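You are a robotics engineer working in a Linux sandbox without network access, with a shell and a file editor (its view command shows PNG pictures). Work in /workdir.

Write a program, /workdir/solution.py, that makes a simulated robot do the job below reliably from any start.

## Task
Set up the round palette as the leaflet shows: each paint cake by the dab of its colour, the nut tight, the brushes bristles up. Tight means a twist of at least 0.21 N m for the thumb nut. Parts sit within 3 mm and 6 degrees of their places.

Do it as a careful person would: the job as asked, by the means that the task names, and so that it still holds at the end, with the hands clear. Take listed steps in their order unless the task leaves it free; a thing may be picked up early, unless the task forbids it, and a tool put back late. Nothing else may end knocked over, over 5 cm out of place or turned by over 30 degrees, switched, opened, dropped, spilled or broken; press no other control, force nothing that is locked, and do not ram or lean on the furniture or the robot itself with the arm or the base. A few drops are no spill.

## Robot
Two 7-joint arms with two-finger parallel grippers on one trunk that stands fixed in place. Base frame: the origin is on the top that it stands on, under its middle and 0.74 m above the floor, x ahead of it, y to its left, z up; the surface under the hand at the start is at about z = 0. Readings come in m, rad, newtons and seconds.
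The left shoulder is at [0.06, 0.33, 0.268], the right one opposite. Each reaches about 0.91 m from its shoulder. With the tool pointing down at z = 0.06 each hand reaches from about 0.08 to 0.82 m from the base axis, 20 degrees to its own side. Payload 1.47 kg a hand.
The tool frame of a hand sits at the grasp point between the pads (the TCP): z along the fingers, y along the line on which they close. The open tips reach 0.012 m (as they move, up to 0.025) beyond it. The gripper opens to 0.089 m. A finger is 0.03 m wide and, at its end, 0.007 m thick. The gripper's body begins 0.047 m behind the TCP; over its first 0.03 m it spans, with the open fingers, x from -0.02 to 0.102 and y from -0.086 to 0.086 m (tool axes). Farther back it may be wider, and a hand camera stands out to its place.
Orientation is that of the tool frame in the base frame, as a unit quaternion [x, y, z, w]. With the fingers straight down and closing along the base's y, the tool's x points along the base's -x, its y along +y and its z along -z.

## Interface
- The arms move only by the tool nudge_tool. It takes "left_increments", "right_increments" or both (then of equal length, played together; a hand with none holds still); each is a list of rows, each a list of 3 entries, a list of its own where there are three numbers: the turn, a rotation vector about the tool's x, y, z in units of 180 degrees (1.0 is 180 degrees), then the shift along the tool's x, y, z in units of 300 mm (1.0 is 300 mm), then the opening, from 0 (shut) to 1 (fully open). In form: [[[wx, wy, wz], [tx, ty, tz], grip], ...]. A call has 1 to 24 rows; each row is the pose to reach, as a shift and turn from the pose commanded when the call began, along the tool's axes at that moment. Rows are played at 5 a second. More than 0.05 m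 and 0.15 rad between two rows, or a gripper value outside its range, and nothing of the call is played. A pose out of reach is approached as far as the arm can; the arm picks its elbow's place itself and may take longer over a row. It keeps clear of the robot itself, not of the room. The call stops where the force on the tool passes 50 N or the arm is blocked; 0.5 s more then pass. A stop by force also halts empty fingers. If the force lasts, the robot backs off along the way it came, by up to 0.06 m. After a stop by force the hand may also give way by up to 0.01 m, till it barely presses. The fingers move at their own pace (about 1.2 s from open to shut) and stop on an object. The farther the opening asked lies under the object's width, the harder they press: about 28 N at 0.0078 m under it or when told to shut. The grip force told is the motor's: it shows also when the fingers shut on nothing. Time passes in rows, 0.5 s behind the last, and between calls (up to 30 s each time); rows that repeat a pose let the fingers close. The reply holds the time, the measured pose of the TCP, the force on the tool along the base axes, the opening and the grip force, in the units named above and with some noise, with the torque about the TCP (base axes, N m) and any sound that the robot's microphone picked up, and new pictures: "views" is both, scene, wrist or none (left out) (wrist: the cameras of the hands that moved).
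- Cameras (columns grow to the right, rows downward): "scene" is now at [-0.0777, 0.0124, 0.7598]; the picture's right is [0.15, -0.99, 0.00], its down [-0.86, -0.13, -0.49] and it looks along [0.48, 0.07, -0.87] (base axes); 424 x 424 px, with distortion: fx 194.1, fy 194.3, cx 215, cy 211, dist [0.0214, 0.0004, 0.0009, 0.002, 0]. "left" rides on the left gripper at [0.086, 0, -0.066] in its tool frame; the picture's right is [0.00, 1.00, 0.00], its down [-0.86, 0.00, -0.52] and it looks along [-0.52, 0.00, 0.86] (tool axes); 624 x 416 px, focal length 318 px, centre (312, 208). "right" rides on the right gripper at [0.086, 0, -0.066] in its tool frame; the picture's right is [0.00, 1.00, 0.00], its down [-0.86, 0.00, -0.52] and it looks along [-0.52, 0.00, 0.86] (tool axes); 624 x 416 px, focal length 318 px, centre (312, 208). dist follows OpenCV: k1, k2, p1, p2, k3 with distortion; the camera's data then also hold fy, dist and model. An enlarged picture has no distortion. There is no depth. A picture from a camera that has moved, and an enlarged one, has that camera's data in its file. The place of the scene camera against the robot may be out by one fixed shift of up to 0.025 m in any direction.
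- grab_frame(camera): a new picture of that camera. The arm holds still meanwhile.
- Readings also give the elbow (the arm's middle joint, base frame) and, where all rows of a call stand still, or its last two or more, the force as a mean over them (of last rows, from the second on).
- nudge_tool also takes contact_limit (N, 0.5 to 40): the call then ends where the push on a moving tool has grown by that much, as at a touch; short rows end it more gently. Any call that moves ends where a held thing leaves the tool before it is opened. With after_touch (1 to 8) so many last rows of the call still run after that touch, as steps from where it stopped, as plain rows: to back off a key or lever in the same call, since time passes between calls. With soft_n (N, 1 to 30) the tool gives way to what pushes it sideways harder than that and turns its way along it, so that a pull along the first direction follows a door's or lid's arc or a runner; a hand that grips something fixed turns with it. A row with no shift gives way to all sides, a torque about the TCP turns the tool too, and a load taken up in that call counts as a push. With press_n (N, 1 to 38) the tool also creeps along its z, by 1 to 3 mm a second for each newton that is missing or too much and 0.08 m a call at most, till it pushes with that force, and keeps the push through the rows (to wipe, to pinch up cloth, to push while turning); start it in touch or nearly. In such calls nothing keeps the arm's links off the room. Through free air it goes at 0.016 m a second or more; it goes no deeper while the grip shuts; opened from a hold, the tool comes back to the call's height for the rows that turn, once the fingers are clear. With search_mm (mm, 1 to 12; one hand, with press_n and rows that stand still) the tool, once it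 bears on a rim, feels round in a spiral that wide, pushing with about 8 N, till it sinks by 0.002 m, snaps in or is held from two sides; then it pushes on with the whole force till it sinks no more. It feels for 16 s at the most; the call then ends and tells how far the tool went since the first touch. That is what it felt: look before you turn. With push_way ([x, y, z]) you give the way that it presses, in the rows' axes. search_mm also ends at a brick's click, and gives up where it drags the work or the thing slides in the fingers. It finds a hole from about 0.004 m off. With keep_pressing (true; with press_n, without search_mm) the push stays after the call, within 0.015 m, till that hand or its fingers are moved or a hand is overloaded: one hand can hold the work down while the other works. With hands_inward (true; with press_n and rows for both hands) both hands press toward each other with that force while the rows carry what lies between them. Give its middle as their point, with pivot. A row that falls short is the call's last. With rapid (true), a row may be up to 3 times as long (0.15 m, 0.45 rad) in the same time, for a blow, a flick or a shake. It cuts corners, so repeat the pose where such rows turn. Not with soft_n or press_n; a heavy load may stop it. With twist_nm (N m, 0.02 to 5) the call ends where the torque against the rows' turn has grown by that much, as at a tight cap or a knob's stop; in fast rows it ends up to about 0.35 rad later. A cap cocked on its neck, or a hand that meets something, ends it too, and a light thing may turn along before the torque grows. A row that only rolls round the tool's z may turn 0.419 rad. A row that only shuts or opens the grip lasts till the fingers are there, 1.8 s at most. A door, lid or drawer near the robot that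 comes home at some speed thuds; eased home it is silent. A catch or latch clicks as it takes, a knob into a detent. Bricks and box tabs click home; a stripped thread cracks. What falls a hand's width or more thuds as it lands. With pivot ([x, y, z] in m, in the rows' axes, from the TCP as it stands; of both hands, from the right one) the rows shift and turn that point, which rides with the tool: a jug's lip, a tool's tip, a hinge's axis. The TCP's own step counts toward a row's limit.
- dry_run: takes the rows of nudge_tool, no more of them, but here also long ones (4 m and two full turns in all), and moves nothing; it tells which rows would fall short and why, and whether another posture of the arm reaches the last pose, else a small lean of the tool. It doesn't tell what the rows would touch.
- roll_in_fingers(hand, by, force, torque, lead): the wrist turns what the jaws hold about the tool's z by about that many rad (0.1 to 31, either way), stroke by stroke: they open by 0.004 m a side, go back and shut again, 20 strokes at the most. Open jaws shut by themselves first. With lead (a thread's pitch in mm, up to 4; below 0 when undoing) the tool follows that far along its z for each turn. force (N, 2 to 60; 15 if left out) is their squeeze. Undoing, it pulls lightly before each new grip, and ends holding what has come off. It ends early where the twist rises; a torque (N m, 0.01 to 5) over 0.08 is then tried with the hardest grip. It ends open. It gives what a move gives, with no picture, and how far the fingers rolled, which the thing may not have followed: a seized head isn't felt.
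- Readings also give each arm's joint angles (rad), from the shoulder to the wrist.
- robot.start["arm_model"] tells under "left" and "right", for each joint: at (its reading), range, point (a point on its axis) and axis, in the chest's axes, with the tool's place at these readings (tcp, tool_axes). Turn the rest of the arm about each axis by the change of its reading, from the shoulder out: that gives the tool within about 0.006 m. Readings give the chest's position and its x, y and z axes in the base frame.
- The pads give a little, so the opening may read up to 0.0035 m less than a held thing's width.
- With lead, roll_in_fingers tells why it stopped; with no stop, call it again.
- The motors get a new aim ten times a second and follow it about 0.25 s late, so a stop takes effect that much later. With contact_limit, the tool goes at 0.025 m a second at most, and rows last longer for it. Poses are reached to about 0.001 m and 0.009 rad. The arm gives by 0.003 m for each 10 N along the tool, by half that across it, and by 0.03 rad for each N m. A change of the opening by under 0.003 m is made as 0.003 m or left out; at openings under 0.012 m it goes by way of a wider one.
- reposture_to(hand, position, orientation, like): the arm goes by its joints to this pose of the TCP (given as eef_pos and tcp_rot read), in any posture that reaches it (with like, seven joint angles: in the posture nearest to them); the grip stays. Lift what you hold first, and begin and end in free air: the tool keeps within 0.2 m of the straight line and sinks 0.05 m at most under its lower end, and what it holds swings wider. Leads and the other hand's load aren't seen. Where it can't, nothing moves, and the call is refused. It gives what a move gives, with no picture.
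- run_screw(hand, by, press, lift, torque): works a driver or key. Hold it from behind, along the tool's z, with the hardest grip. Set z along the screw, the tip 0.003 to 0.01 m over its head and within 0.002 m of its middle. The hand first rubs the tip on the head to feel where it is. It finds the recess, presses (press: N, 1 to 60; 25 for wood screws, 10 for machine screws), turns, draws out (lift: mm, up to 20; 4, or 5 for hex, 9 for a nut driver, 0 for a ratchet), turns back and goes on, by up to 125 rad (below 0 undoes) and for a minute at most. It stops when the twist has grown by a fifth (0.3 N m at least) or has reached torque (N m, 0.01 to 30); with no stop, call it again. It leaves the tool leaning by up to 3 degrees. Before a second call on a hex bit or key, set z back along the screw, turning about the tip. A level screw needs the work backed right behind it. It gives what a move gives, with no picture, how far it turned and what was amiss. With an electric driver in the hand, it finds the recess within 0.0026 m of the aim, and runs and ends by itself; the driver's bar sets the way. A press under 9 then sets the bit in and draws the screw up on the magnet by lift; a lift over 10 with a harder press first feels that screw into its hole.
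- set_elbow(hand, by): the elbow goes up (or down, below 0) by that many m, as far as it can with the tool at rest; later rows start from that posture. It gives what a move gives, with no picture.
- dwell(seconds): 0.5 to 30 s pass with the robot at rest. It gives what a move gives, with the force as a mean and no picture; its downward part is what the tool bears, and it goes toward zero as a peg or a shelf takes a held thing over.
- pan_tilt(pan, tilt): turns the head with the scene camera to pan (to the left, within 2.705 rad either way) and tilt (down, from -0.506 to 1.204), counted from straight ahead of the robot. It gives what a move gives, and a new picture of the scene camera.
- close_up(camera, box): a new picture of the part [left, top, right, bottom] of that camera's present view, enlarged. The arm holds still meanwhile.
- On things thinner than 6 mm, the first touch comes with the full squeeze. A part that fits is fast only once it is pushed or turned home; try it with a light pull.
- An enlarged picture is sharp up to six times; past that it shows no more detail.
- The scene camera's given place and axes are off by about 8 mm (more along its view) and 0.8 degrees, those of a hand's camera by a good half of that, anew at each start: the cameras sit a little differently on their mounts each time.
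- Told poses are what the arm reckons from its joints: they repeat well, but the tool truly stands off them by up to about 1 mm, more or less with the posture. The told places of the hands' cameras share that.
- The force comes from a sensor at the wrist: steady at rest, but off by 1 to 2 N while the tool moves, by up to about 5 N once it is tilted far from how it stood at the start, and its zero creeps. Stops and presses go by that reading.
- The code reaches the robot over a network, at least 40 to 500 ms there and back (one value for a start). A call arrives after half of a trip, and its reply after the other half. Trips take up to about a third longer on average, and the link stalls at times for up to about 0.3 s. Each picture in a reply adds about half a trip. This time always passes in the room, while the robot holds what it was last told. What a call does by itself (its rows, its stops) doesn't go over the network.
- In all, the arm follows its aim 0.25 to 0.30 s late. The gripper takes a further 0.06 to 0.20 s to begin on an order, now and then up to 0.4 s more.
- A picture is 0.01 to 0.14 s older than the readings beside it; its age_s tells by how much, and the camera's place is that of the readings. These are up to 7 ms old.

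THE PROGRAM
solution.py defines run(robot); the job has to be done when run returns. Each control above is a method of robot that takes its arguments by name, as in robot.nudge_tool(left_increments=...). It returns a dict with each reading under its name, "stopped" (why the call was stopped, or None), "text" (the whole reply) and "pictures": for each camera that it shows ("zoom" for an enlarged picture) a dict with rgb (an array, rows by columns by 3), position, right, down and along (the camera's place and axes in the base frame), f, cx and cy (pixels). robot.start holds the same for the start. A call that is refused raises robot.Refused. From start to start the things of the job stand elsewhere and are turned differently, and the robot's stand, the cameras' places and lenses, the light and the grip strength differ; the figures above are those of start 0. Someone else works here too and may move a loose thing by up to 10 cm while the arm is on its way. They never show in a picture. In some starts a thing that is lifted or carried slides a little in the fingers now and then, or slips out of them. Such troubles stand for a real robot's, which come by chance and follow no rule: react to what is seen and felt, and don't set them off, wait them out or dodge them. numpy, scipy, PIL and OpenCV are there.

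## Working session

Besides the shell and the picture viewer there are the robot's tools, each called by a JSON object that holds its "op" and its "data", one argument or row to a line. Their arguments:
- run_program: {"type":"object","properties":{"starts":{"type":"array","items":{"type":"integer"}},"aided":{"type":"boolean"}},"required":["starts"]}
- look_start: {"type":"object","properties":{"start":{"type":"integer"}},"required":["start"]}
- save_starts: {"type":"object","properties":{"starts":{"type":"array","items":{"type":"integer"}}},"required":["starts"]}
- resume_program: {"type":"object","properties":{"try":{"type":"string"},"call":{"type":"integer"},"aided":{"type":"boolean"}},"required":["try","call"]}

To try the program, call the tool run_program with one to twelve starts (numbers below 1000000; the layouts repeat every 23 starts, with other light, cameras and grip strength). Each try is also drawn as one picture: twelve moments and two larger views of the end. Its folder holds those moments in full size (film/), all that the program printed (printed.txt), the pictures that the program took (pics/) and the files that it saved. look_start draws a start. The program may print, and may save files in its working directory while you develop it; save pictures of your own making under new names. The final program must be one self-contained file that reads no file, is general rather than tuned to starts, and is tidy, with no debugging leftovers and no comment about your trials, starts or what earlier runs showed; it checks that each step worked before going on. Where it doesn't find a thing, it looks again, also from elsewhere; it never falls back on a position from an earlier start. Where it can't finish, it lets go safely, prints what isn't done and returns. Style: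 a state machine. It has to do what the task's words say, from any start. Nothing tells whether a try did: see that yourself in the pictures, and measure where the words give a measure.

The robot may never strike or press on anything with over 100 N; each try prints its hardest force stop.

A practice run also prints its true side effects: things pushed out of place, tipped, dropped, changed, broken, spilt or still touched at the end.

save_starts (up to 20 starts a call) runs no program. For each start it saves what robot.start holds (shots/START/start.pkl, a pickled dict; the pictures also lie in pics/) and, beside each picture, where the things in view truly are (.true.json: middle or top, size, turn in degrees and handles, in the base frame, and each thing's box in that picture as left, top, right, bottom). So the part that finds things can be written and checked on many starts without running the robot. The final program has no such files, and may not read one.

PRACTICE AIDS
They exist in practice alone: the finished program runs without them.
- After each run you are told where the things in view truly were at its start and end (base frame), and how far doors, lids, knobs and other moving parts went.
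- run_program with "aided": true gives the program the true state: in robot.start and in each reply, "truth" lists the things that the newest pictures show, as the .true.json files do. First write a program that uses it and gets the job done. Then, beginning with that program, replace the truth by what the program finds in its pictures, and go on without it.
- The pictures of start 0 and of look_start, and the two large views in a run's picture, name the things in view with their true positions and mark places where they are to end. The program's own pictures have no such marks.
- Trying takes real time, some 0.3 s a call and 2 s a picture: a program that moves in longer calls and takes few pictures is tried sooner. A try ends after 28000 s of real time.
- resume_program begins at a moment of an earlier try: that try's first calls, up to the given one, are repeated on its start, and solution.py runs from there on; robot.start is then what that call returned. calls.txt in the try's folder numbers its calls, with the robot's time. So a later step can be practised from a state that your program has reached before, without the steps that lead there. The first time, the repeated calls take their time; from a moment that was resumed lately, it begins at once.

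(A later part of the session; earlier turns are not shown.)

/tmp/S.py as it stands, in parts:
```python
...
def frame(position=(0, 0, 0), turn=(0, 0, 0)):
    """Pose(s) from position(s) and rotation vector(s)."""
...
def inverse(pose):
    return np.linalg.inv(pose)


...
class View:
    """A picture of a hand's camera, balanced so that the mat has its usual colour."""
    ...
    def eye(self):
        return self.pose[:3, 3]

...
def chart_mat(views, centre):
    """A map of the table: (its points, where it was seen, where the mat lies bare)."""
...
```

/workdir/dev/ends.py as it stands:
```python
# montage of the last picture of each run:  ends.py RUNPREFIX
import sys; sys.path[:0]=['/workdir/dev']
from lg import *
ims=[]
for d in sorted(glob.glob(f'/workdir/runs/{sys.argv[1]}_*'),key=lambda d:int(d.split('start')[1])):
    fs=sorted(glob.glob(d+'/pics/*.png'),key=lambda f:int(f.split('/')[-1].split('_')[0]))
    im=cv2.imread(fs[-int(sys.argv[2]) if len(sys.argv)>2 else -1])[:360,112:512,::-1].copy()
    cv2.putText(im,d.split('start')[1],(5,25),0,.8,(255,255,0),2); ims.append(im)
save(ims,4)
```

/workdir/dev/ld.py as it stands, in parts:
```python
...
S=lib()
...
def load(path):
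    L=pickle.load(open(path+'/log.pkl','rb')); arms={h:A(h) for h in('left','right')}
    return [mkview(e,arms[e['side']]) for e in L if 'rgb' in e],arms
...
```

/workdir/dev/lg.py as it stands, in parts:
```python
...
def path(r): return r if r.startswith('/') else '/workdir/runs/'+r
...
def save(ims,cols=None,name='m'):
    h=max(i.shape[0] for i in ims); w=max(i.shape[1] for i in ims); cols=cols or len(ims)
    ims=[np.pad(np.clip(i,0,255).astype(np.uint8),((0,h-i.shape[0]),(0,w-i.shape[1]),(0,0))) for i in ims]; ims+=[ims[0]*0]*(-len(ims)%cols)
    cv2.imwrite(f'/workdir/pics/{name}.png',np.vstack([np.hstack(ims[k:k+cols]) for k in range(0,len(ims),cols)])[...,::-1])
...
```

{"op": "run_program", "data": {
  "starts": [12,13,14,15,16,17,18,19,20,21,22],
  "aided": false
}}

```text
start 12: the program ran to its end; ended at 949 s after 493 calls; force stops 0; side effects: none; picture: runs/035_start12/film.png
truly, at the start (base frame, m): palette dish middle [0.35, 0.08, 0.05], turned -90.0 degrees; yellow paint cake middle [0.384, 0.258, 0.01], turned -41.0 degrees; orange paint cake middle [0.213, 0.264, 0.01], turned -109.0 degrees; red paint cake middle [0.229, -0.163, 0.01], turned -41.0 degrees; pink paint cake middle [0.295, -0.197, 0.01], turned -93.0 degrees; purple paint cake middle [0.359, -0.199, 0.01], turned -76.0 degrees; blue paint cake middle [0.437, -0.136, 0.01], turned -95.0 degrees; teal paint cake middle [0.415, 0.361, 0.01], turned -77.0 degrees; green paint cake middle [0.173, 0.049, 0.01], turned -8.0 degrees; beige paint cake middle [0.139, 0.204, 0.01], turned 46.0 degrees; brown paint cake middle [0.327, 0.35, 0.01], turned -73.0 degrees; grey paint cake middle [0.317, -0.107, 0.01], turned -82.0 degrees; black paint cake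 middle [0.295, 0.257, 0.01], turned -63.0 degrees; brush plate middle [0.502, 0.263, 0.007], turned -84.0 degrees; brush plate middle [0.487, 0.342, 0.007], turned 88.0 degrees; spacer sleeve middle [0.533, 0.086, 0.025], turned 172.0 degrees
truly, at the end (base frame, m): palette dish middle [0.35, 0.08, 0.05], turned -90.0 degrees; yellow paint cake middle [0.445, 0.08, 0.022], turned -60.0 degrees; orange paint cake middle [0.433, 0.032, 0.022], turned -70.0 degrees; red paint cake middle [0.398, -0.003, 0.022], turned -42.0 degrees; pink paint cake middle [0.35, -0.016, 0.022], turned -53.0 degrees; purple paint cake middle [0.303, -0.003, 0.022], turned -98.0 degrees; blue paint cake middle [0.268, 0.033, 0.022], turned -175.0 degrees; teal paint cake middle [0.255, 0.079, 0.022], turned -77.0 degrees; green paint cake middle [0.268, 0.127, 0.022], turned 18.0 degrees; beige paint cake middle [0.303, 0.162, 0.022], turned 146.0 degrees; brown paint cake middle [0.35, 0.174, 0.022], turned -53.0 degrees; grey paint cake middle [0.398, 0.162, 0.022], turned -45.0 degrees; black paint cake middle [0.433, 0.127, 0.022], turned 57.0 degrees; brush plate middle [0.35, 0.079, 0.019], turned -90.0 degrees; brush plate middle [0.35, 0.079, 0.083], turned -90.0 degrees; spacer sleeve middle [0.35, 0.079, 0.051], turned -128.0 degrees
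the palette is set up

start 13: the program ran to its end; ended at 914 s after 496 calls; force stops 0; side effects: none; picture: runs/035_start13/film.png
truly, at the start (base frame, m): palette dish middle [0.35, -0.22, 0.05], turned -90.0 degrees; yellow paint cake middle [0.399, -0.04, 0.01], turned -113.0 degrees; orange paint cake middle [0.182, -0.041, 0.01], turned -45.0 degrees; red paint cake middle [0.13, -0.403, 0.01], turned -9.0 degrees; pink paint cake middle [0.228, -0.5, 0.01], turned 15.0 degrees; purple paint cake middle [0.301, -0.485, 0.01], turned 162.0 degrees; blue paint cake middle [0.307, -0.418, 0.01], turned -86.0 degrees; teal paint cake middle [0.444, 0.058, 0.01], turned -109.0 degrees; green paint cake middle [0.165, -0.28, 0.01], turned -101.0 degrees; beige paint cake middle [0.18, 0.027, 0.01], turned -97.0 degrees; brown paint cake middle [0.248, 0.042, 0.01], turned -72.0 degrees; grey paint cake middle [0.447, -0.433, 0.01], turned -114.0 degrees; black paint cake middle [0.254, -0.034, 0.01], turned -72.0 degrees; brush plate middle [0.531, -0.034, 0.007], turned -77.0 degrees; brush plate middle [0.576, 0.095, 0.007], turned -73.0 degrees; spacer sleeve middle [0.361, -0.431, 0.025], turned 37.0 degrees
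truly, at the end (base frame, m): palette dish middle [0.349, -0.22, 0.05], turned -90.0 degrees; yellow paint cake middle [0.445, -0.22, 0.022], turned 164.0 degrees; orange paint cake middle [0.432, -0.268, 0.022], turned 55.0 degrees; red paint cake middle [0.397, -0.302, 0.022], turned 71.0 degrees; pink paint cake middle [0.349, -0.315, 0.022], turned -26.0 degrees; purple paint cake middle [0.302, -0.302, 0.022], turned 105.0 degrees; blue paint cake middle [0.267, -0.267, 0.022], turned -50.0 degrees; teal paint cake middle [0.254, -0.219, 0.022], turned 91.0 degrees; green paint cake middle [0.267, -0.172, 0.022], turned -62.0 degrees; beige paint cake middle [0.302, -0.137, 0.022], turned -57.0 degrees; brown paint cake middle [0.349, -0.125, 0.022], turned -94.0 degrees; grey paint cake middle [0.397, -0.137, 0.022], turned -53.0 degrees; black paint cake middle [0.432, -0.172, 0.022], turned -54.0 degrees; brush plate middle [0.349, -0.22, 0.019], turned -90.0 degrees; brush plate middle [0.349, -0.22, 0.083], turned 180.0 degrees; spacer sleeve middle [0.349, -0.22, 0.051], turned 3.0 degrees
the palette is set up

start 14: the program ran to its end; ended at 1132 s after 527 calls; force stops 0; side effects: none; picture: runs/035_start14/film.png
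truly, at the start (base frame, m): palette dish middle [0.347, 0.09, 0.05], turned -90.0 degrees; yellow paint cake middle [0.435, 0.279, 0.01], turned -60.0 degrees; orange paint cake middle [0.083, 0.17, 0.01], turned 127.0 degrees; red paint cake middle [0.152, -0.161, 0.01], turned 61.0 degrees; pink paint cake middle [0.223, -0.169, 0.01], turned -88.0 degrees; purple paint cake middle [0.465, -0.151, 0.01], turned -92.0 degrees; blue paint cake middle [0.23, -0.103, 0.01], turned -86.0 degrees; teal paint cake middle [0.397, 0.368, 0.01], turned -84.0 degrees; green paint cake middle [0.143, -0.07, 0.01], turned 83.0 degrees; beige paint cake middle [0.157, 0.281, 0.01], turned 146.0 degrees; brown paint cake middle [0.371, 0.294, 0.01], turned 14.0 degrees; grey paint cake middle [0.372, -0.095, 0.01], turned -114.0 degrees; black paint cake middle [0.301, 0.297, 0.01], turned -84.0 degrees; brush plate middle [0.16, 0.092, 0.007], turned -97.0 degrees; brush plate middle [0.167, 0.414, 0.007], turned -21.0 degrees; spacer sleeve middle [0.465, -0.263, 0.025], turned 143.0 degrees
truly, at the end (base frame, m): palette dish middle [0.346, 0.09, 0.05], turned -90.0 degrees; yellow paint cake middle [0.442, 0.089, 0.022], turned -101.0 degrees; orange paint cake middle [0.428, 0.042, 0.022], turned 178.0 degrees; red paint cake middle [0.394, 0.007, 0.022], turned -39.0 degrees; pink paint cake middle [0.346, -0.005, 0.022], turned -108.0 degrees; purple paint cake middle [0.299, 0.007, 0.022], turned 62.0 degrees; blue paint cake middle [0.264, 0.042, 0.022], turned 135.0 degrees; teal paint cake middle [0.251, 0.09, 0.022], turned -104.0 degrees; green paint cake middle [0.264, 0.138, 0.022], turned -17.0 degrees; beige paint cake middle [0.299, 0.173, 0.022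], turned -173.0 degrees; brown paint cake middle [0.347, 0.185, 0.022], turned 119.0 degrees; grey paint cake middle [0.395, 0.172, 0.022], turned -134.0 degrees; black paint cake middle [0.429, 0.137, 0.022], turned -107.0 degrees; brush plate middle [0.347, 0.09, 0.083], turned 180.0 degrees; brush plate middle [0.347, 0.09, 0.019], turned 180.0 degrees; spacer sleeve middle [0.347, 0.09, 0.051], turned 37.0 degrees
the palette is set up

start 15: the program ran to its end; ended at 964 s after 518 calls; force stops 0; side effects: none; picture: runs/035_start15/film.png
truly, at the start (base frame, m): palette dish middle [0.377, 0.07, 0.05], turned -92.0 degrees; yellow paint cake middle [0.361, 0.255, 0.01], turned -85.0 degrees; orange paint cake middle [0.193, 0.195, 0.01], turned -111.0 degrees; red paint cake middle [0.217, -0.194, 0.01], turned -69.0 degrees; pink paint cake middle [0.381, -0.174, 0.01], turned -153.0 degrees; purple paint cake middle [0.525, -0.164, 0.01], turned 94.0 degrees; blue paint cake middle [0.312, -0.137, 0.01], turned -88.0 degrees; teal paint cake middle [0.398, 0.322, 0.01], turned 12.0 degrees; green paint cake middle [0.129, -0.045, 0.01], turned -125.0 degrees; beige paint cake middle [0.185, 0.292, 0.01], turned 129.0 degrees; brown paint cake middle [0.327, 0.332, 0.01], turned -80.0 degrees; grey paint cake middle [0.39, -0.112, 0.01], turned -95.0 degrees; black paint cake middle [0.27, 0.293, 0.01], turned -179.0 degrees; brush plate middle [0.473, 0.26, 0.007], turned -88.0 degrees; brush plate middle [0.61, 0.327, 0.007], turned -102.0 degrees; spacer sleeve middle [0.198, -0.023, 0.025], turned -103.0 degrees
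truly, at the end (base frame, m): palette dish middle [0.377, 0.07, 0.05], turned -92.0 degrees; yellow paint cake middle [0.472, 0.067, 0.022], turned 14.0 degrees; orange paint cake middle [0.458, 0.02, 0.022], turned -12.0 degrees; red paint cake middle [0.422, -0.014, 0.022], turned -151.0 degrees; pink paint cake middle [0.374, -0.026, 0.022], turned 66.0 degrees; purple paint cake middle [0.327, -0.012, 0.022], turned -106.0 degrees; blue paint cake middle [0.293, 0.024, 0.022], turned 110.0 degrees; teal paint cake middle [0.281, 0.073, 0.022], turned -90.0 degrees; green paint cake middle [0.296, 0.12, 0.022], turned 12.0 degrees; beige paint cake middle [0.331, 0.154, 0.022], turned 161.0 degrees; brown paint cake middle [0.379, 0.164, 0.022], turned 118.0 degrees; grey paint cake middle [0.427, 0.151, 0.022], turned -177.0 degrees; black paint cake middle [0.461, 0.115, 0.022], turned 120.0 degrees; brush plate middle [0.377, 0.07, 0.083], turned -92.0 degrees; brush plate middle [0.377, 0.07, 0.019], turned 88.0 degrees; spacer sleeve middle [0.377, 0.07, 0.051], turned 136.0 degrees
the palette is set up

start 16: the program ran to its end; ended at 1093 s after 497 calls; force stops 0; side effects: none; picture: runs/035_start16/film.png
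truly, at the start (base frame, m): palette dish middle [0.362, 0.064, 0.05], turned -90.0 degrees; yellow paint cake middle [0.403, 0.269, 0.01], turned 156.0 degrees; orange paint cake middle [0.028, 0.177, 0.01], turned -173.0 degrees; red paint cake middle [0.101, -0.164, 0.01], turned -125.0 degrees; pink paint cake middle [0.293, -0.179, 0.01], turned -73.0 degrees; purple paint cake middle [0.405, -0.191, 0.01], turned -78.0 degrees; blue paint cake middle [0.274, -0.116, 0.01], turned -95.0 degrees; teal paint cake middle [0.387, 0.377, 0.01], turned -70.0 degrees; green paint cake middle [0.173, -0.117, 0.01], turned -24.0 degrees; beige paint cake middle [0.186, 0.293, 0.01], turned -49.0 degrees; brown paint cake middle [0.325, 0.362, 0.01], turned -88.0 degrees; grey paint cake middle [0.452, -0.116, 0.01], turned -102.0 degrees; black paint cake middle [0.171, 0.204, 0.01], turned 179.0 degrees; brush plate middle [0.52, 0.318, 0.007], turned 6.0 degrees; brush plate middle [0.524, 0.416, 0.007], turned -65.0 degrees; spacer sleeve middle [0.412, -0.246, 0.025], turned 118.0 degrees
truly, at the end (base frame, m): palette dish middle [0.362, 0.064, 0.05], turned -90.0 degrees; yellow paint cake middle [0.457, 0.065, 0.022], turned -43.0 degrees; orange paint cake middle [0.444, 0.017, 0.022], turned -114.0 degrees; red paint cake middle [0.41, -0.018, 0.022], turned 176.0 degrees; pink paint cake middle [0.363, -0.031, 0.022], turned 67.0 degrees; purple paint cake middle [0.315, -0.018, 0.022], turned -58.0 degrees; blue paint cake middle [0.28, 0.017, 0.022], turned -153.0 degrees; teal paint cake middle [0.267, 0.064, 0.022], turned -110.0 degrees; green paint cake middle [0.28, 0.111, 0.022], turned -43.0 degrees; beige paint cake middle [0.314, 0.146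, 0.022], turned -8.0 degrees; brown paint cake middle [0.362, 0.159, 0.022], turned -168.0 degrees; grey paint cake middle [0.41, 0.147, 0.022], turned -78.0 degrees; black paint cake middle [0.445, 0.112, 0.022], turned -159.0 degrees; brush plate middle [0.362, 0.064, 0.019], turned 0.0 degrees; brush plate middle [0.362, 0.064, 0.083], turned 0.0 degrees; spacer sleeve middle [0.362, 0.064, 0.051], turned -151.0 degrees
the palette is set up

start 17: the program ran to its end; ended at 1187 s after 562 calls; force stops 0; side effects: none; picture: runs/035_start17/film.png
truly, at the start (base frame, m): palette dish middle [0.35, 0.13, 0.05], turned -90.0 degrees; yellow paint cake middle [0.46, 0.339, 0.01], turned -79.0 degrees; orange paint cake middle [0.133, 0.234, 0.01], turned 29.0 degrees; red paint cake middle [0.162, -0.124, 0.01], turned -40.0 degrees; pink paint cake middle [0.263, -0.152, 0.01], turned -79.0 degrees; purple paint cake middle [0.449, -0.13, 0.01], turned -126.0 degrees; blue paint cake middle [0.319, -0.081, 0.01], turned -64.0 degrees; teal paint cake middle [0.411, 0.42, 0.01], turned -83.0 degrees; green paint cake middle [0.241, -0.079, 0.01], turned -177.0 degrees; grey paint cake middle [0.413, -0.06, 0.01], turned -63.0 degrees; black paint cake middle [0.335, 0.345, 0.01], turned -74.0 degrees; brush plate middle [0.527, 0.11, 0.007], turned -1.0 degrees; brush plate middle [0.49, 0.539, 0.007], turned -91.0 degrees; spacer sleeve middle [0.183, 0.048, 0.025], turned 37.0 degrees; class brush middle [0.262, 0.536, 0.018], turned -106.0 degrees; class brush middle [0.249, 0.493, 0.018], turned -106.0 degrees
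truly, at the end (base frame, m): palette dish middle [0.35, 0.13, 0.05], turned -90.0 degrees; yellow paint cake middle [0.445, 0.13, 0.022], turned -99.0 degrees; orange paint cake middle [0.432, 0.082, 0.022], turned 70.0 degrees; red paint cake middle [0.397, 0.047, 0.022], turned 111.0 degrees; pink paint cake middle [0.35, 0.034, 0.022], turned 0.0 degrees; purple paint cake middle [0.302, 0.048, 0.022], turned 19.0 degrees; blue paint cake middle [0.267, 0.082, 0.022], turned 80.0 degrees; teal paint cake middle [0.254, 0.129, 0.022], turned 157.0 degrees; green paint cake middle [0.267, 0.177, 0.022], turned -17.0 degrees; beige paint cake middle [0.302, 0.212, 0.022], turned -112.0 degrees; brown paint cake middle [0.349, 0.225, 0.022], turned 154.0 degrees; grey paint cake middle [0.397, 0.211, 0.022], turned 79.0 degrees; black paint cake middle [0.432, 0.177, 0.022], turned -34.0 degrees; brush plate middle [0.35, 0.13, 0.019], turned 90.0 degrees; brush plate middle [0.35, 0.129, 0.083], turned -90.0 degrees; spacer sleeve middle [0.349, 0.13, 0.051], turned -151.0 degrees
grasp: the left hand was stopped: stopped in row 6 (left hand): the held thing left the tool; the commanded pose is now the measured one
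grasp: the left hand was stopped: stopped in row 6 (left hand): the held thing left the tool; the commanded pose is now the measured one
grasp: the left hand was stopped: stopped in row 6 (left hand): the held thing left the tool; the commanded pose is now the measured one
the palette is set up

start 18: the program ran to its end; ended at 933 s after 507 calls; force stops 0; side effects: none; picture: runs/035_start18/film.png
truly, at the start (base frame, m): palette dish middle [0.359, -0.222, 0.05], turned -86.0 degrees; yellow paint cake middle [0.449, -0.017, 0.01], turned -87.0 degrees; orange paint cake middle [0.241, -0.035, 0.01], turned -75.0 degrees; pink paint cake middle [0.277, -0.492, 0.01], turned -102.0 degrees; purple paint cake middle [0.411, -0.489, 0.01], turned -123.0 degrees; blue paint cake middle [0.297, -0.429, 0.01], turned -78.0 degrees; teal paint cake middle [0.429, 0.051, 0.01], turned 175.0 degrees; beige paint cake middle [0.088, -0.033, 0.01], turned -7.0 degrees; brown paint cake middle [0.225, 0.029, 0.01], turned -126.0 degrees; grey paint cake middle [0.386, -0.407, 0.01], turned -97.0 degrees; black paint cake middle [0.342, -0.038, 0.01], turned -91.0 degrees; brush plate middle [0.156, -0.2, 0.007], turned -136.0 degrees; brush plate middle [0.513, 0.076, 0.007], turned 106.0 degrees; spacer sleeve middle [0.537, -0.27, 0.025], turned -126.0 degrees; class brush middle [0.375, 0.186, 0.018], turned -101.0 degrees; class brush middle [0.366, 0.142, 0.018], turned -101.0 degrees
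truly, at the end (base frame, m): palette dish middle [0.359, -0.222, 0.05], turned -86.0 degrees; yellow paint cake middle [0.453, -0.216, 0.022], turned 140.0 degrees; orange paint cake middle [0.444, -0.264, 0.022], turned -125.0 degrees; red paint cake middle [0.411, -0.301, 0.022], turned -39.0 degrees; pink paint cake middle [0.365, -0.317, 0.022], turned -78.0 degrees; purple paint cake middle [0.316, -0.307, 0.022], turned 22.0 degrees; blue paint cake middle [0.279, -0.275, 0.022], turned -34.0 degrees; teal paint cake middle [0.264, -0.228, 0.022], turned 159.0 degrees; green paint cake middle [0.273, -0.18, 0.022], turned -140.0 degrees; beige paint cake middle [0.306, -0.143, 0.022], turned 36.0 degrees; brown paint cake middle [0.352, -0.127, 0.022], turned 81.0 degrees; grey paint cake middle [0.4, -0.137, 0.022], turned -131.0 degrees; black paint cake middle [0.437, -0.169, 0.022], turned 112.0 degrees; brush plate middle [0.359, -0.222, 0.083], turned -176.0 degrees; brush plate middle [0.359, -0.222, 0.019], turned -86.0 degrees; spacer sleeve middle [0.358, -0.222, 0.051], turned 41.0 degrees
grasp: the right hand was stopped: stopped in row 5 (right hand): the held thing left the tool; the commanded pose is now the measured one
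the palette is set up

start 19: the program ran to its end; ended at 1122 s after 494 calls; force stops 0; side effects: none; picture: runs/035_start19/film.png
truly, at the start (base frame, m): palette dish middle [0.338, 0.069, 0.05], turned -90.0 degrees; yellow paint cake middle [0.375, 0.271, 0.01], turned -93.0 degrees; orange paint cake middle [0.26, 0.289, 0.01], turned -91.0 degrees; red paint cake middle [0.231, -0.2, 0.01], turned -2.0 degrees; pink paint cake middle [0.32, -0.191, 0.01], turned -86.0 degrees; purple paint cake middle [0.378, -0.193, 0.01], turned -91.0 degrees; blue paint cake middle [0.291, -0.11, 0.01], turned -109.0 degrees; teal paint cake middle [0.385, 0.33, 0.01], turned -96.0 degrees; green paint cake middle [0.164, -0.128, 0.01], turned -178.0 degrees; beige paint cake middle [0.04, 0.207, 0.01], turned -120.0 degrees; brown paint cake middle [0.184, 0.282, 0.01], turned -62.0 degrees; grey paint cake middle [0.402, -0.135, 0.01], turned -81.0 degrees; black paint cake middle [0.314, 0.306, 0.01], turned -88.0 degrees; brush plate middle [0.462, 0.288, 0.007], turned -157.0 degrees; brush plate middle [0.405, 0.429, 0.007], turned -38.0 degrees; spacer sleeve middle [0.348, -0.354, 0.025], turned -117.0 degrees
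truly, at the end (base frame, m): palette dish middle [0.338, 0.069, 0.05], turned -90.0 degrees; yellow paint cake middle [0.434, 0.069, 0.022], turned 6.0 degrees; orange paint cake middle [0.421, 0.021, 0.022], turned 150.0 degrees; red paint cake middle [0.385, -0.014, 0.022], turned -7.0 degrees; pink paint cake middle [0.338, -0.027, 0.022], turned -25.0 degrees; purple paint cake middle [0.291, -0.014, 0.022], turned -49.0 degrees; blue paint cake middle [0.256, 0.021, 0.022], turned 132.0 degrees; teal paint cake middle [0.243, 0.068, 0.022], turned 105.0 degrees; green paint cake middle [0.256, 0.116, 0.022], turned -175.0 degrees; beige paint cake middle [0.29, 0.151, 0.022], turned -19.0 degrees; brown paint cake middle [0.338, 0.164, 0.022], turned -43.0 degrees; grey paint cake middle [0.386, 0.151, 0.022], turned -61.0 degrees; black paint cake middle [0.421, 0.117, 0.022], turned -108.0 degrees; brush plate middle [0.338, 0.069, 0.083], turned -180.0 degrees; brush plate middle [0.338, 0.069, 0.019], turned -90.0 degrees; spacer sleeve middle [0.338, 0.068, 0.051], turned -62.0 degrees
the palette is set up

start 20: the program ran to its end; ended at 973 s after 512 calls; force stops 0; side effects: none; picture: runs/035_start20/film.png
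truly, at the start (base frame, m): palette dish middle [0.361, 0.1, 0.05], turned -91.0 degrees; yellow paint cake middle [0.403, 0.284, 0.01], turned -88.0 degrees; orange paint cake middle [0.178, 0.304, 0.01], turned -123.0 degrees; red paint cake middle [0.128, -0.219, 0.01], turned -1.0 degrees; pink paint cake middle [0.264, -0.192, 0.01], turned -69.0 degrees; purple paint cake middle [0.412, -0.188, 0.01], turned -106.0 degrees; blue paint cake middle [0.28, -0.122, 0.01], turned -103.0 degrees; teal paint cake middle [0.4, 0.344, 0.01], turned -90.0 degrees; green paint cake middle [0.156, -0.129, 0.01], turned -85.0 degrees; beige paint cake middle [0.182, 0.399, 0.01], turned 11.0 degrees; brown paint cake middle [0.288, 0.377, 0.01], turned -61.0 degrees; grey paint cake middle [0.379, -0.092, 0.01], turned -117.0 degrees; black paint cake middle [0.319, 0.287, 0.01], turned -110.0 degrees; brush plate middle [0.569, 0.384, 0.007], turned 41.0 degrees; brush plate middle [0.479, 0.356, 0.007], turned -84.0 degrees; spacer sleeve middle [0.52, -0.234, 0.025], turned 93.0 degrees
truly, at the end (base frame, m): palette dish middle [0.361, 0.101, 0.05], turned -91.0 degrees; yellow paint cake middle [0.456, 0.099, 0.022], turned 12.0 degrees; orange paint cake middle [0.443, 0.052, 0.022], turned 157.0 degrees; red paint cake middle [0.408, 0.018, 0.022], turned -20.0 degrees; pink paint cake middle [0.36, 0.006, 0.022], turned -130.0 degrees; purple paint cake middle [0.313, 0.02, 0.022], turned -136.0 degrees; blue paint cake middle [0.278, 0.054, 0.022], turned -2.0 degrees; teal paint cake middle [0.266, 0.102, 0.022], turned -15.0 degrees; green paint cake middle [0.279, 0.149, 0.022], turned 161.0 degrees; beige paint cake middle [0.315, 0.184, 0.022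], turned 29.0 degrees; brown paint cake middle [0.363, 0.196, 0.022], turned -102.0 degrees; grey paint cake middle [0.41, 0.182, 0.022], turned 148.0 degrees; black paint cake middle [0.445, 0.147, 0.022], turned -130.0 degrees; brush plate middle [0.361, 0.101, 0.083], turned -91.0 degrees; brush plate middle [0.361, 0.101, 0.019], turned 89.0 degrees; spacer sleeve middle [0.361, 0.102, 0.051], turned -48.0 degrees
the palette is set up

start 21: the program ran to its end; ended at 903 s after 591 calls; force stops 0; side effects: none; picture: runs/035_start21/film.png
truly, at the start (base frame, m): palette dish middle [0.3, -0.17, 0.05], turned -90.0 degrees; yellow paint cake middle [0.344, 0.022, 0.01], turned -92.0 degrees; orange paint cake middle [0.079, -0.062, 0.01], turned 115.0 degrees; red paint cake middle [0.075, -0.472, 0.01], turned 19.0 degrees; pink paint cake middle [0.203, -0.439, 0.01], turned 158.0 degrees; purple paint cake middle [0.283, -0.449, 0.01], turned -74.0 degrees; blue paint cake middle [0.24, -0.355, 0.01], turned -98.0 degrees; teal paint cake middle [0.34, 0.079, 0.01], turned -83.0 degrees; green paint cake middle [0.092, -0.228, 0.01], turned 180.0 degrees; beige paint cake middle [0.103, 0.106, 0.01], turned 116.0 degrees; brown paint cake middle [0.2, 0.111, 0.01], turned 95.0 degrees; grey paint cake middle [0.377, -0.361, 0.01], turned 71.0 degrees; black paint cake middle [0.273, 0.045, 0.01], turned -169.0 degrees; brush plate middle [0.41, 0.014, 0.007], turned -91.0 degrees; brush plate middle [0.124, 0.212, 0.007], turned -131.0 degrees; spacer sleeve middle [0.458, -0.472, 0.025], turned -42.0 degrees
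truly, at the end (base frame, m): palette dish middle [0.3, -0.17, 0.05], turned -90.0 degrees; yellow paint cake middle [0.344, 0.022, 0.01], turned -92.0 degrees; orange paint cake middle [0.079, -0.062, 0.01], turned 115.0 degrees; red paint cake middle [0.075, -0.472, 0.01], turned 19.0 degrees; teal paint cake middle [0.34, 0.079, 0.01], turned -83.0 degrees; green paint cake middle [0.092, -0.228, 0.01], turned 180.0 degrees; beige paint cake middle [0.103, 0.106, 0.01], turned 116.0 degrees; brown paint cake middle [0.2, 0.111, 0.01], turned 95.0 degrees; grey paint cake middle [0.377, -0.361, 0.01], turned 71.0 degrees; black paint cake middle [0.273, 0.045, 0.01], turned -169.0 degrees; brush plate middle [0.41, 0.014, 0.007], turned -91.0 degrees; brush plate middle [0.124, 0.212, 0.007], turned -131.0 degrees; spacer sleeve middle [0.458, -0.472, 0.025], turned -42.0 degrees; class brush middle [0.343, 0.204, 0.018], turned -69.0 degrees; class brush middle [0.359, 0.162, 0.018], turned -69.0 degrees; class brush middle [0.258, -0.563, 0.018], turned -106.0 degrees
survey: the leaflet is not to be seen
survey: the leaflet is not to be seen
survey: the leaflet is not to be seen
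survey: the leaflet is not to be seen
survey: the leaflet is not to be seen
survey: the leaflet is not to be seen
survey: the leaflet is not to be seen
survey: the leaflet is not to be seen
survey: the leaflet is not to be seen
survey: the leaflet is not to be seen
survey: the leaflet is not to be seen
survey: the leaflet is not to be seen
survey: the leaflet is not to be seen
survey: the leaflet is not to be seen
survey: the leaflet is not to be seen
survey: the leaflet is not to be seen
survey: the leaflet is not to be seen
survey: the leaflet is not to be seen
survey: the leaflet is not to be seen
survey: the leaflet is not to be seen
survey: the leaflet is not to be seen
not in place: pink paint cake, red paint cake, orange paint cake, yellow paint cake, green paint cake, teal paint cake, blue paint cake, purple paint cake, black paint cake, grey paint cake, brown paint cake, beige paint cake, brush plate, spacer sleeve, brush plate, thumb nut, thumb nut (screwed tight), brush, brush, brush, brush

start 22: the program ran to its end; ended at 993 s after 542 calls; force stops 0; side effects: none; picture: runs/035_start22/film.png
truly, at the start (base frame, m): palette dish middle [0.381, -0.211, 0.05], turned -88.0 degrees; yellow paint cake middle [0.424, -0.017, 0.01], turned -79.0 degrees; orange paint cake middle [0.136, -0.103, 0.01], turned -114.0 degrees; pink paint cake middle [0.322, -0.519, 0.01], turned -103.0 degrees; purple paint cake middle [0.403, -0.495, 0.01], turned -15.0 degrees; blue paint cake middle [0.343, -0.42, 0.01], turned -176.0 degrees; teal paint cake middle [0.38, 0.067, 0.01], turned -83.0 degrees; green paint cake middle [0.266, -0.455, 0.01], turned -169.0 degrees; beige paint cake middle [0.206, 0.056, 0.01], turned -146.0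 degrees; brown paint cake middle [0.283, 0.053, 0.01], turned -93.0 degrees; grey paint cake middle [0.479, -0.414, 0.01], turned -107.0 degrees; black paint cake middle [0.21, -0.021, 0.01], turned -102.0 degrees; brush plate middle [0.504, -0.012, 0.007], turned 170.0 degrees; brush plate middle [0.469, 0.134, 0.007], turned 18.0 degrees; class brush middle [0.282, 0.172, 0.018], turned -88.0 degrees; class brush middle [0.284, 0.127, 0.018], turned -88.0 degrees
truly, at the end (base frame, m): palette dish middle [0.381, -0.211, 0.05], turned -88.0 degrees; yellow paint cake middle [0.476, -0.208, 0.022], turned -40.0 degrees; orange paint cake middle [0.464, -0.256, 0.022], turned -32.0 degrees; red paint cake middle [0.431, -0.291, 0.022], turned 165.0 degrees; pink paint cake middle [0.384, -0.305, 0.022], turned -62.0 degrees; purple paint cake middle [0.336, -0.294, 0.022], turned -172.0 degrees; blue paint cake middle [0.3, -0.261, 0.022], turned 164.0 degrees; teal paint cake middle [0.286, -0.214, 0.022], turned 142.0 degrees; green paint cake middle [0.297, -0.166, 0.022], turned -28.0 degrees; beige paint cake middle [0.331, -0.13, 0.022], turned -126.0 degrees; brown paint cake middle [0.378, -0.115, 0.022], turned -151.0 degrees; grey paint cake middle [0.426, -0.127, 0.022], turned -67.0 degrees; black paint cake middle [0.462, -0.161, 0.022], turned -9.0 degrees; brush plate middle [0.381, -0.211, 0.019], turned -178.0 degrees; brush plate middle [0.381, -0.211, 0.083], turned 1.0 degrees; spacer sleeve middle [0.381, -0.211, 0.051], turned -13.0 degrees
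grasp: the right hand was stopped: stopped in row 6 (right hand): the held thing left the tool; the commanded pose is now the measured one
grasp: the fingers have not got the green paint cake
grasp: the right hand was stopped: stopped in row 6 (right hand): the held thing left the tool; the commanded pose is now the measured one
the palette is set up
```

View /workdir/runs/035_start21/film.png

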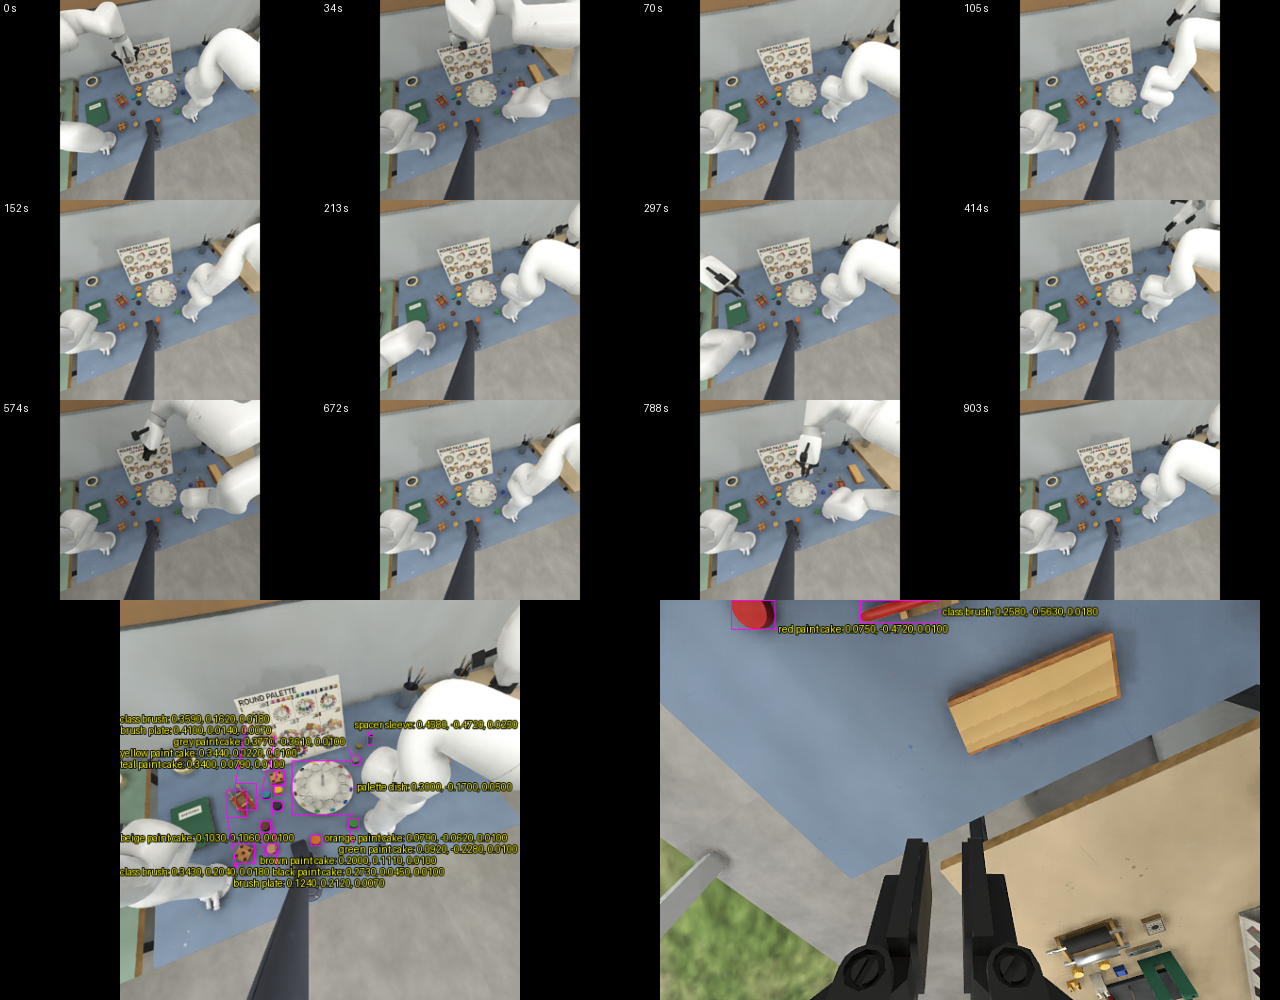

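```bash
cd /workdir; python3 dev/ends.py 035; cp pics/m.png pics/ends035.png; ls runs/035_start21/pics | head -40; cat runs/035_start21/calls.txt | head -40 | cut -c1-160; cat dev/surv.py
```

```text
000_left.json
000_left.png
000_right.json
000_right.png
000_scene.json
000_scene.png
005_left.json
005_left.png
007_left.json
007_left.png
010_left.json
010_left.png
012_left.json
012_left.png
015_left.json
015_left.png
017_left.json
017_left.png
024_right.json
024_right.png
027_right.json
027_right.png
029_right.json
029_right.png
032_right.json
032_right.png
034_right.json
034_right.png
036_right.json
036_right.png
042_right.json
042_right.png
044_right.json
044_right.png
047_right.json
047_right.png
049_right.json
049_right.png
052_right.json
052_right.png
1 1.9 s nudge_tool
2 3.6 s reposture_to
3 5.5 s reposture_to
4 5.8 s grab_frame
5 8.7 s reposture_to
6 9.0 s grab_frame
7 11.9 s reposture_to
8 12.2 s grab_frame
9 15.1 s reposture_to
10 15.4 s grab_frame
11 18.0 s reposture_to
12 18.3 s grab_frame
13 20.9 s reposture_to
14 21.3 s grab_frame
15 23.5 s nudge_tool
16 25.2 s reposture_to
17 28.6 s reposture_to
18 30.7 s reposture_to
19 31.0 s grab_frame
20 33.7 s reposture_to
21 34.0 s grab_frame
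22 36.1 s reposture_to
23 36.5 s grab_frame
24 40.0 s reposture_to
25 40.4 s grab_frame
26 42.3 s reposture_to
27 42.7 s grab_frame
28 44.9 s reposture_to
29 45.2 s grab_frame
30 47.1 s nudge_tool
31 50.7 s reposture_to
32 52.3 s reposture_to
33 52.6 s grab_frame
34 55.3 s reposture_to
35 55.6 s grab_frame
36 58.5 s reposture_to
37 58.9 s grab_frame
38 61.6 s reposture_to
39 61.9 s grab_frame
40 64.7 s reposture_to
# survey offline with altered pictures
import sys; sys.path[:0]=['/workdir/dev']
from lg import *
import os
def survey_views(r,gains={},noise=0):
    L=read(r); st=[e for e in L if e[0]=='state']; end=[e for e in st if e[2]=='CHOOSE'][0]
    job=S._thaw(st[0][3],None); ref=S._thaw(end[3],None); link=job.eyes.link; V=[]; rng=np.random.default_rng(0)
    for c in L:
        if c[0]!='call' or c[1]>end[1]: continue
        if c[2]!='grab_frame': link.readings.update(c[4]); continue
        side=c[3]['camera']; rep=withpics(r,c[1],c[4]); p=rep['pictures'][side]
        p['rgb']=np.clip(p['rgb']*np.array(gains.get(side,1.))+rng.normal(0,noise,p['rgb'].shape),0,255).astype(np.uint8)
        link.robot=types.SimpleNamespace(grab_frame=lambda camera:rep,Refused=KeyError)
        V.append(job.eyes.snap([a for a in job.room.arms if a.side==side][0]))
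    return job,ref,V
def redo(r,gains={},noise=0):
    job,ref,V=survey_views(r,gains,noise); eyes,room=job.eyes,job.room
    wide=V[:-10]; out=''
    if len(V)>22: return 'long survey'
    try:
        if not eyes.spot_dish(wide): return 'NO DISH'
        eyes.chart(wide); out+='first %s '%np.round((room.fixtures[0].pose[:2,3]-ref.room.fixtures[0].pose[:2,3])*1000)
        for c in (V[-10:-5],V[-5:]):
            q=list(c); eyes.look_at=lambda *a,**k:q.pop(0)
            wide.append(eyes.calibrate(c[0].arm))
        table=eyes.chart(wide); eyes.notice(wide,.4); room.clutter=S.clutter(*table,room.solids())
    except (S.Setback,IndexError) as x: return out+repr(x)
    f=room.fixtures[0]; P=[p.pose[:3,3] for p in ref.room.parts if p.merit]
    err=[min(S.norm(p.pose[:3,3]-q) for q in P) for p in room.parts if p.merit]
    wrong=[str(p) for p,q in zip(room.parts,ref.room.parts) if p.merit and q.merit and p.kind is S.CAKE and S.norm(p.pose[:3,3]-q.pose[:3,3])>.01]
    return out+f'leaf {np.round((f.pose[:2,3]-room.dish[:2,3])*1000)} d{np.round((f.pose[:2,3]-ref.room.fixtures[0].pose[:2,3])*1000)} {np.degrees(np.arctan2(f.pose[1,0],f.pose[0,0])):.0f}deg dish {S.norm(room.dish[:3,3]-ref.room.dish[:3,3])*1000:.1f} parts {len(err)}/{len(P)} err {max(err)*1000:.0f} least {min(p.merit for p in room.parts if p.merit):.2f} clutter {len(room.clutter)}/{len(ref.room.clutter)} max {max([c.reach for c in room.clutter]+[0]):.2f} miss {[str(p) for p in room.parts if not p.merit]} {wrong or ""}'
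if __name__=='__main__':
    G={'plain':(1.,0),'dark':(.52,1.5),'bright':(1.45,0),'warm':((1.17,1,.88),0),'cool':((.87,1,1.13),0)}
    for r in sys.argv[2:]:
        for k in sys.argv[1].split(','):
            g,n=G[k]; print(r,k,redo(r,dict(left=g,right=g),n),flush=True)
        read.cache_clear()
```

View /workdir/pics/ends035.png

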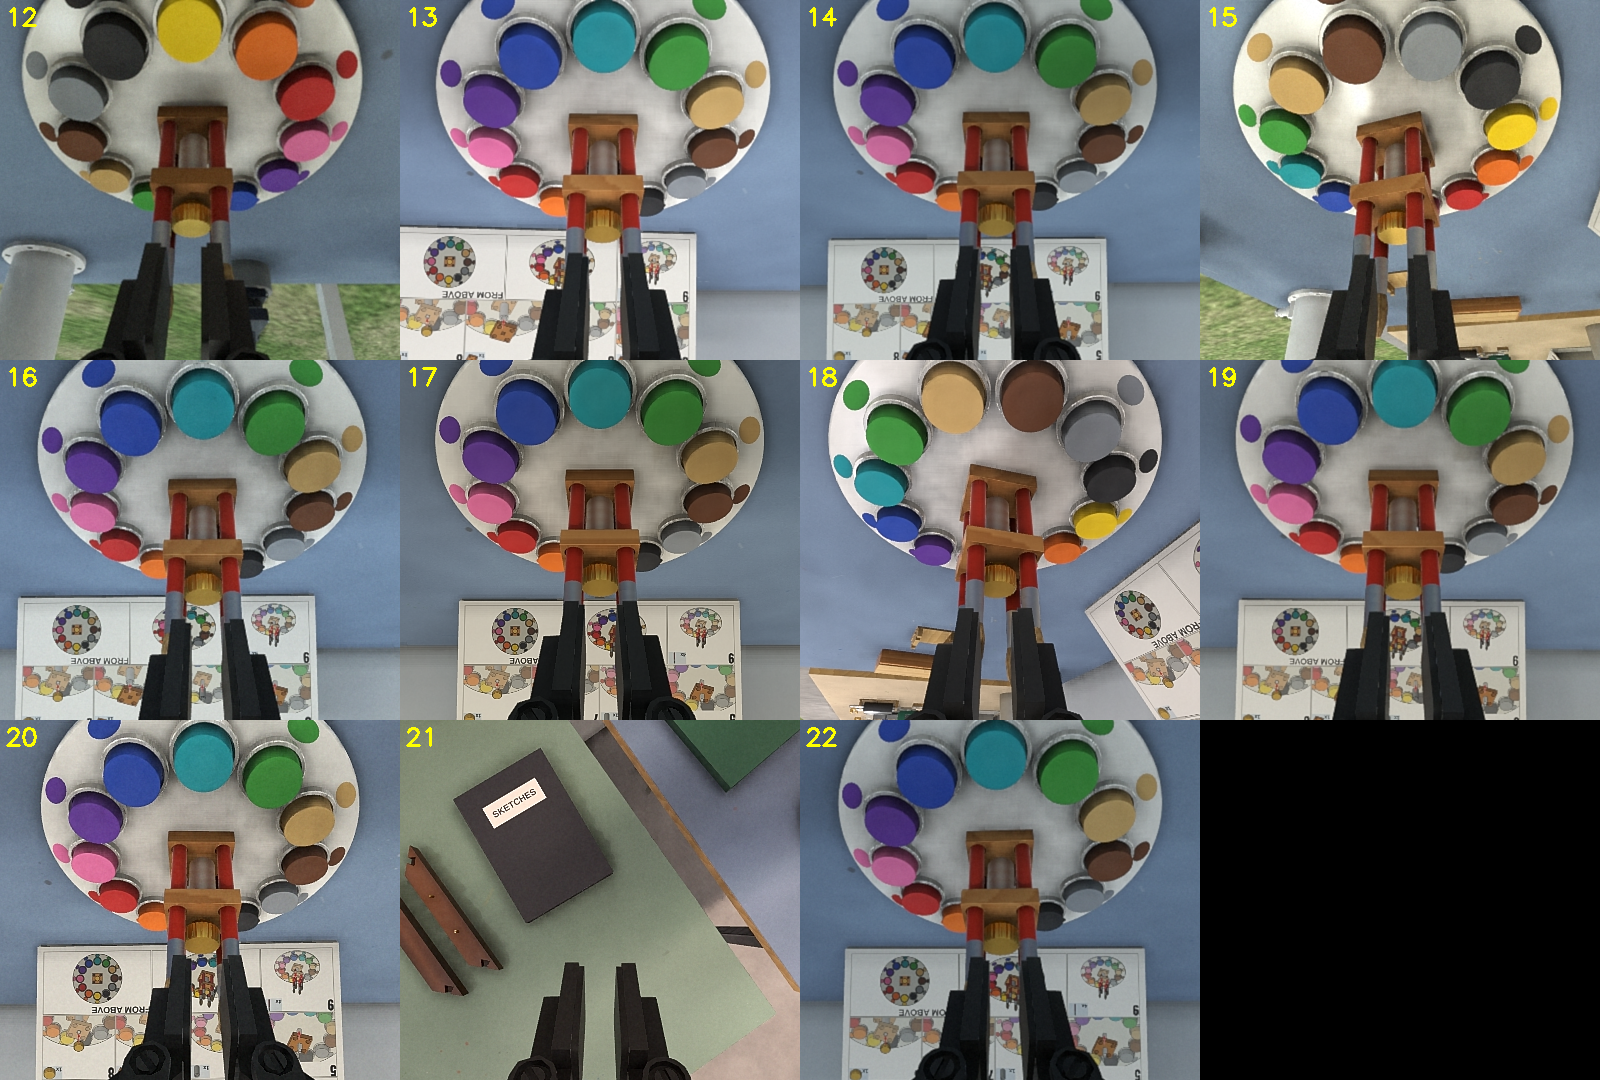

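```bash
cd /workdir; cat runs/035_start21/pics/005_left.json; cat > dev/plain.py <<'P'
# survey views from a run without a log
import sys,json; sys.path[:0]=['/workdir/dev']
from lg import *
def plain_views(r,count=12,gains={}):
    fs=sorted(glob.glob(path(r)+'/pics/*.png'),key=lambda f:int(f.split('/')[-1].split('_')[0]))
    fs=[f for f in fs if not f.split('/')[-1].startswith('000')][:count]
    arms={s:types.SimpleNamespace(side=s,mount_shifts=[],camera_error=np.eye(4),mat_colour=None,opening=0.012,load=None) for s in('left','right')}
    V=[]
    for f in fs:
        j=json.load(open(f[:-4]+'.json')); a=arms[f[:-4].split('_')[-1]]
        j['rgb']=cv2.imread(f)[...,::-1]
        if a.side in gains: j['rgb']=np.clip(j['rgb']*np.array(gains[a.side]),0,255).astype(np.uint8)
        told=S.frame(j['position'],S.Rotation.from_matrix(np.c_[j['right'],j['down'],j['along']]).as_rotvec())
        a.pose=told@S.inverse(S.CAMERA_MOUNT)
        V.append(S.View(a,j,np.vstack([S.MAST,S.COLUMN+[0.06,0.33,0,0],S.COLUMN+[0.06,-0.33,0,0]])))
    return V
if __name__=='__main__':
    V=plain_views(sys.argv[1]); dish=next(p for p in map(S.find_dish,V[::-1]) if p is not None); print(dish[:3,3],[v.arm.mat_colour for v in (V[0],V[-1])])
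    points,seen,bare=S.chart_mat(V,dish[:3,3]*[1,0,0])
    xs,ys=points[0,:,0],points[:,0,1]
    rows=bare.any(1)&(np.abs(ys-dish[1,3])<0.55); far=np.where(bare,xs,0).max(1); print('far',np.percentile(far[rows],80)); print(np.c_[ys,far][rows][::6].T.round(2))
    m=(np.stack([bare,bare,seen],-1)*255).astype(np.uint8).transpose(1,0,2)[::-1,::-1]
    save([cv2.resize(v.image,None,fx=.66,fy=.66) for v in V]+[cv2.resize(m,None,fx=1.2,fy=1.2)],4)
P
python3 dev/plain.py 035_start21
```

```text
{"position": [0.3785, 0.0423, 0.4803], "right": [-0.588, 0.8088, 0.0013], "down": [0.8088, 0.588, 0.0009], "along": [-0.0001, 0.0016, -1.0], "f": 317.6, "cx": 312.0, "cy": 208.0, "age_s": 0.053}[ 0.2989 -0.1583  0.    ] [array([135.44, 138.56, 153.4 ], dtype=float32), array([116.76, 128.32, 145.46], dtype=float32)]
far 0.7489139563917202
[[-0.7  -0.67 -0.64 -0.61 -0.58 -0.55 -0.52 -0.49 -0.46 -0.43 -0.4  -0.37 -0.34 -0.31 -0.28 -0.25 -0.22 -0.19 -0.16 -0.13 -0.1  -0.07 -0.04 -0.01  0.02  0.05  0.08  0.11  0.14  0.17  0.2   0.23  0.26  0.29  0.32  0.35
   0.38]
 [ 0.69  0.75  0.75  0.75  0.75  0.75  0.75  0.75  0.75  0.75  0.75  0.74  0.74  0.74  0.74  0.48  0.48  0.48  0.48  0.48  0.48  0.48  0.73  0.73  0.73  0.73  0.73  0.73  0.73  0.73  0.73  0.73  0.73  0.74  0.74  0.74
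   0.73]]
```

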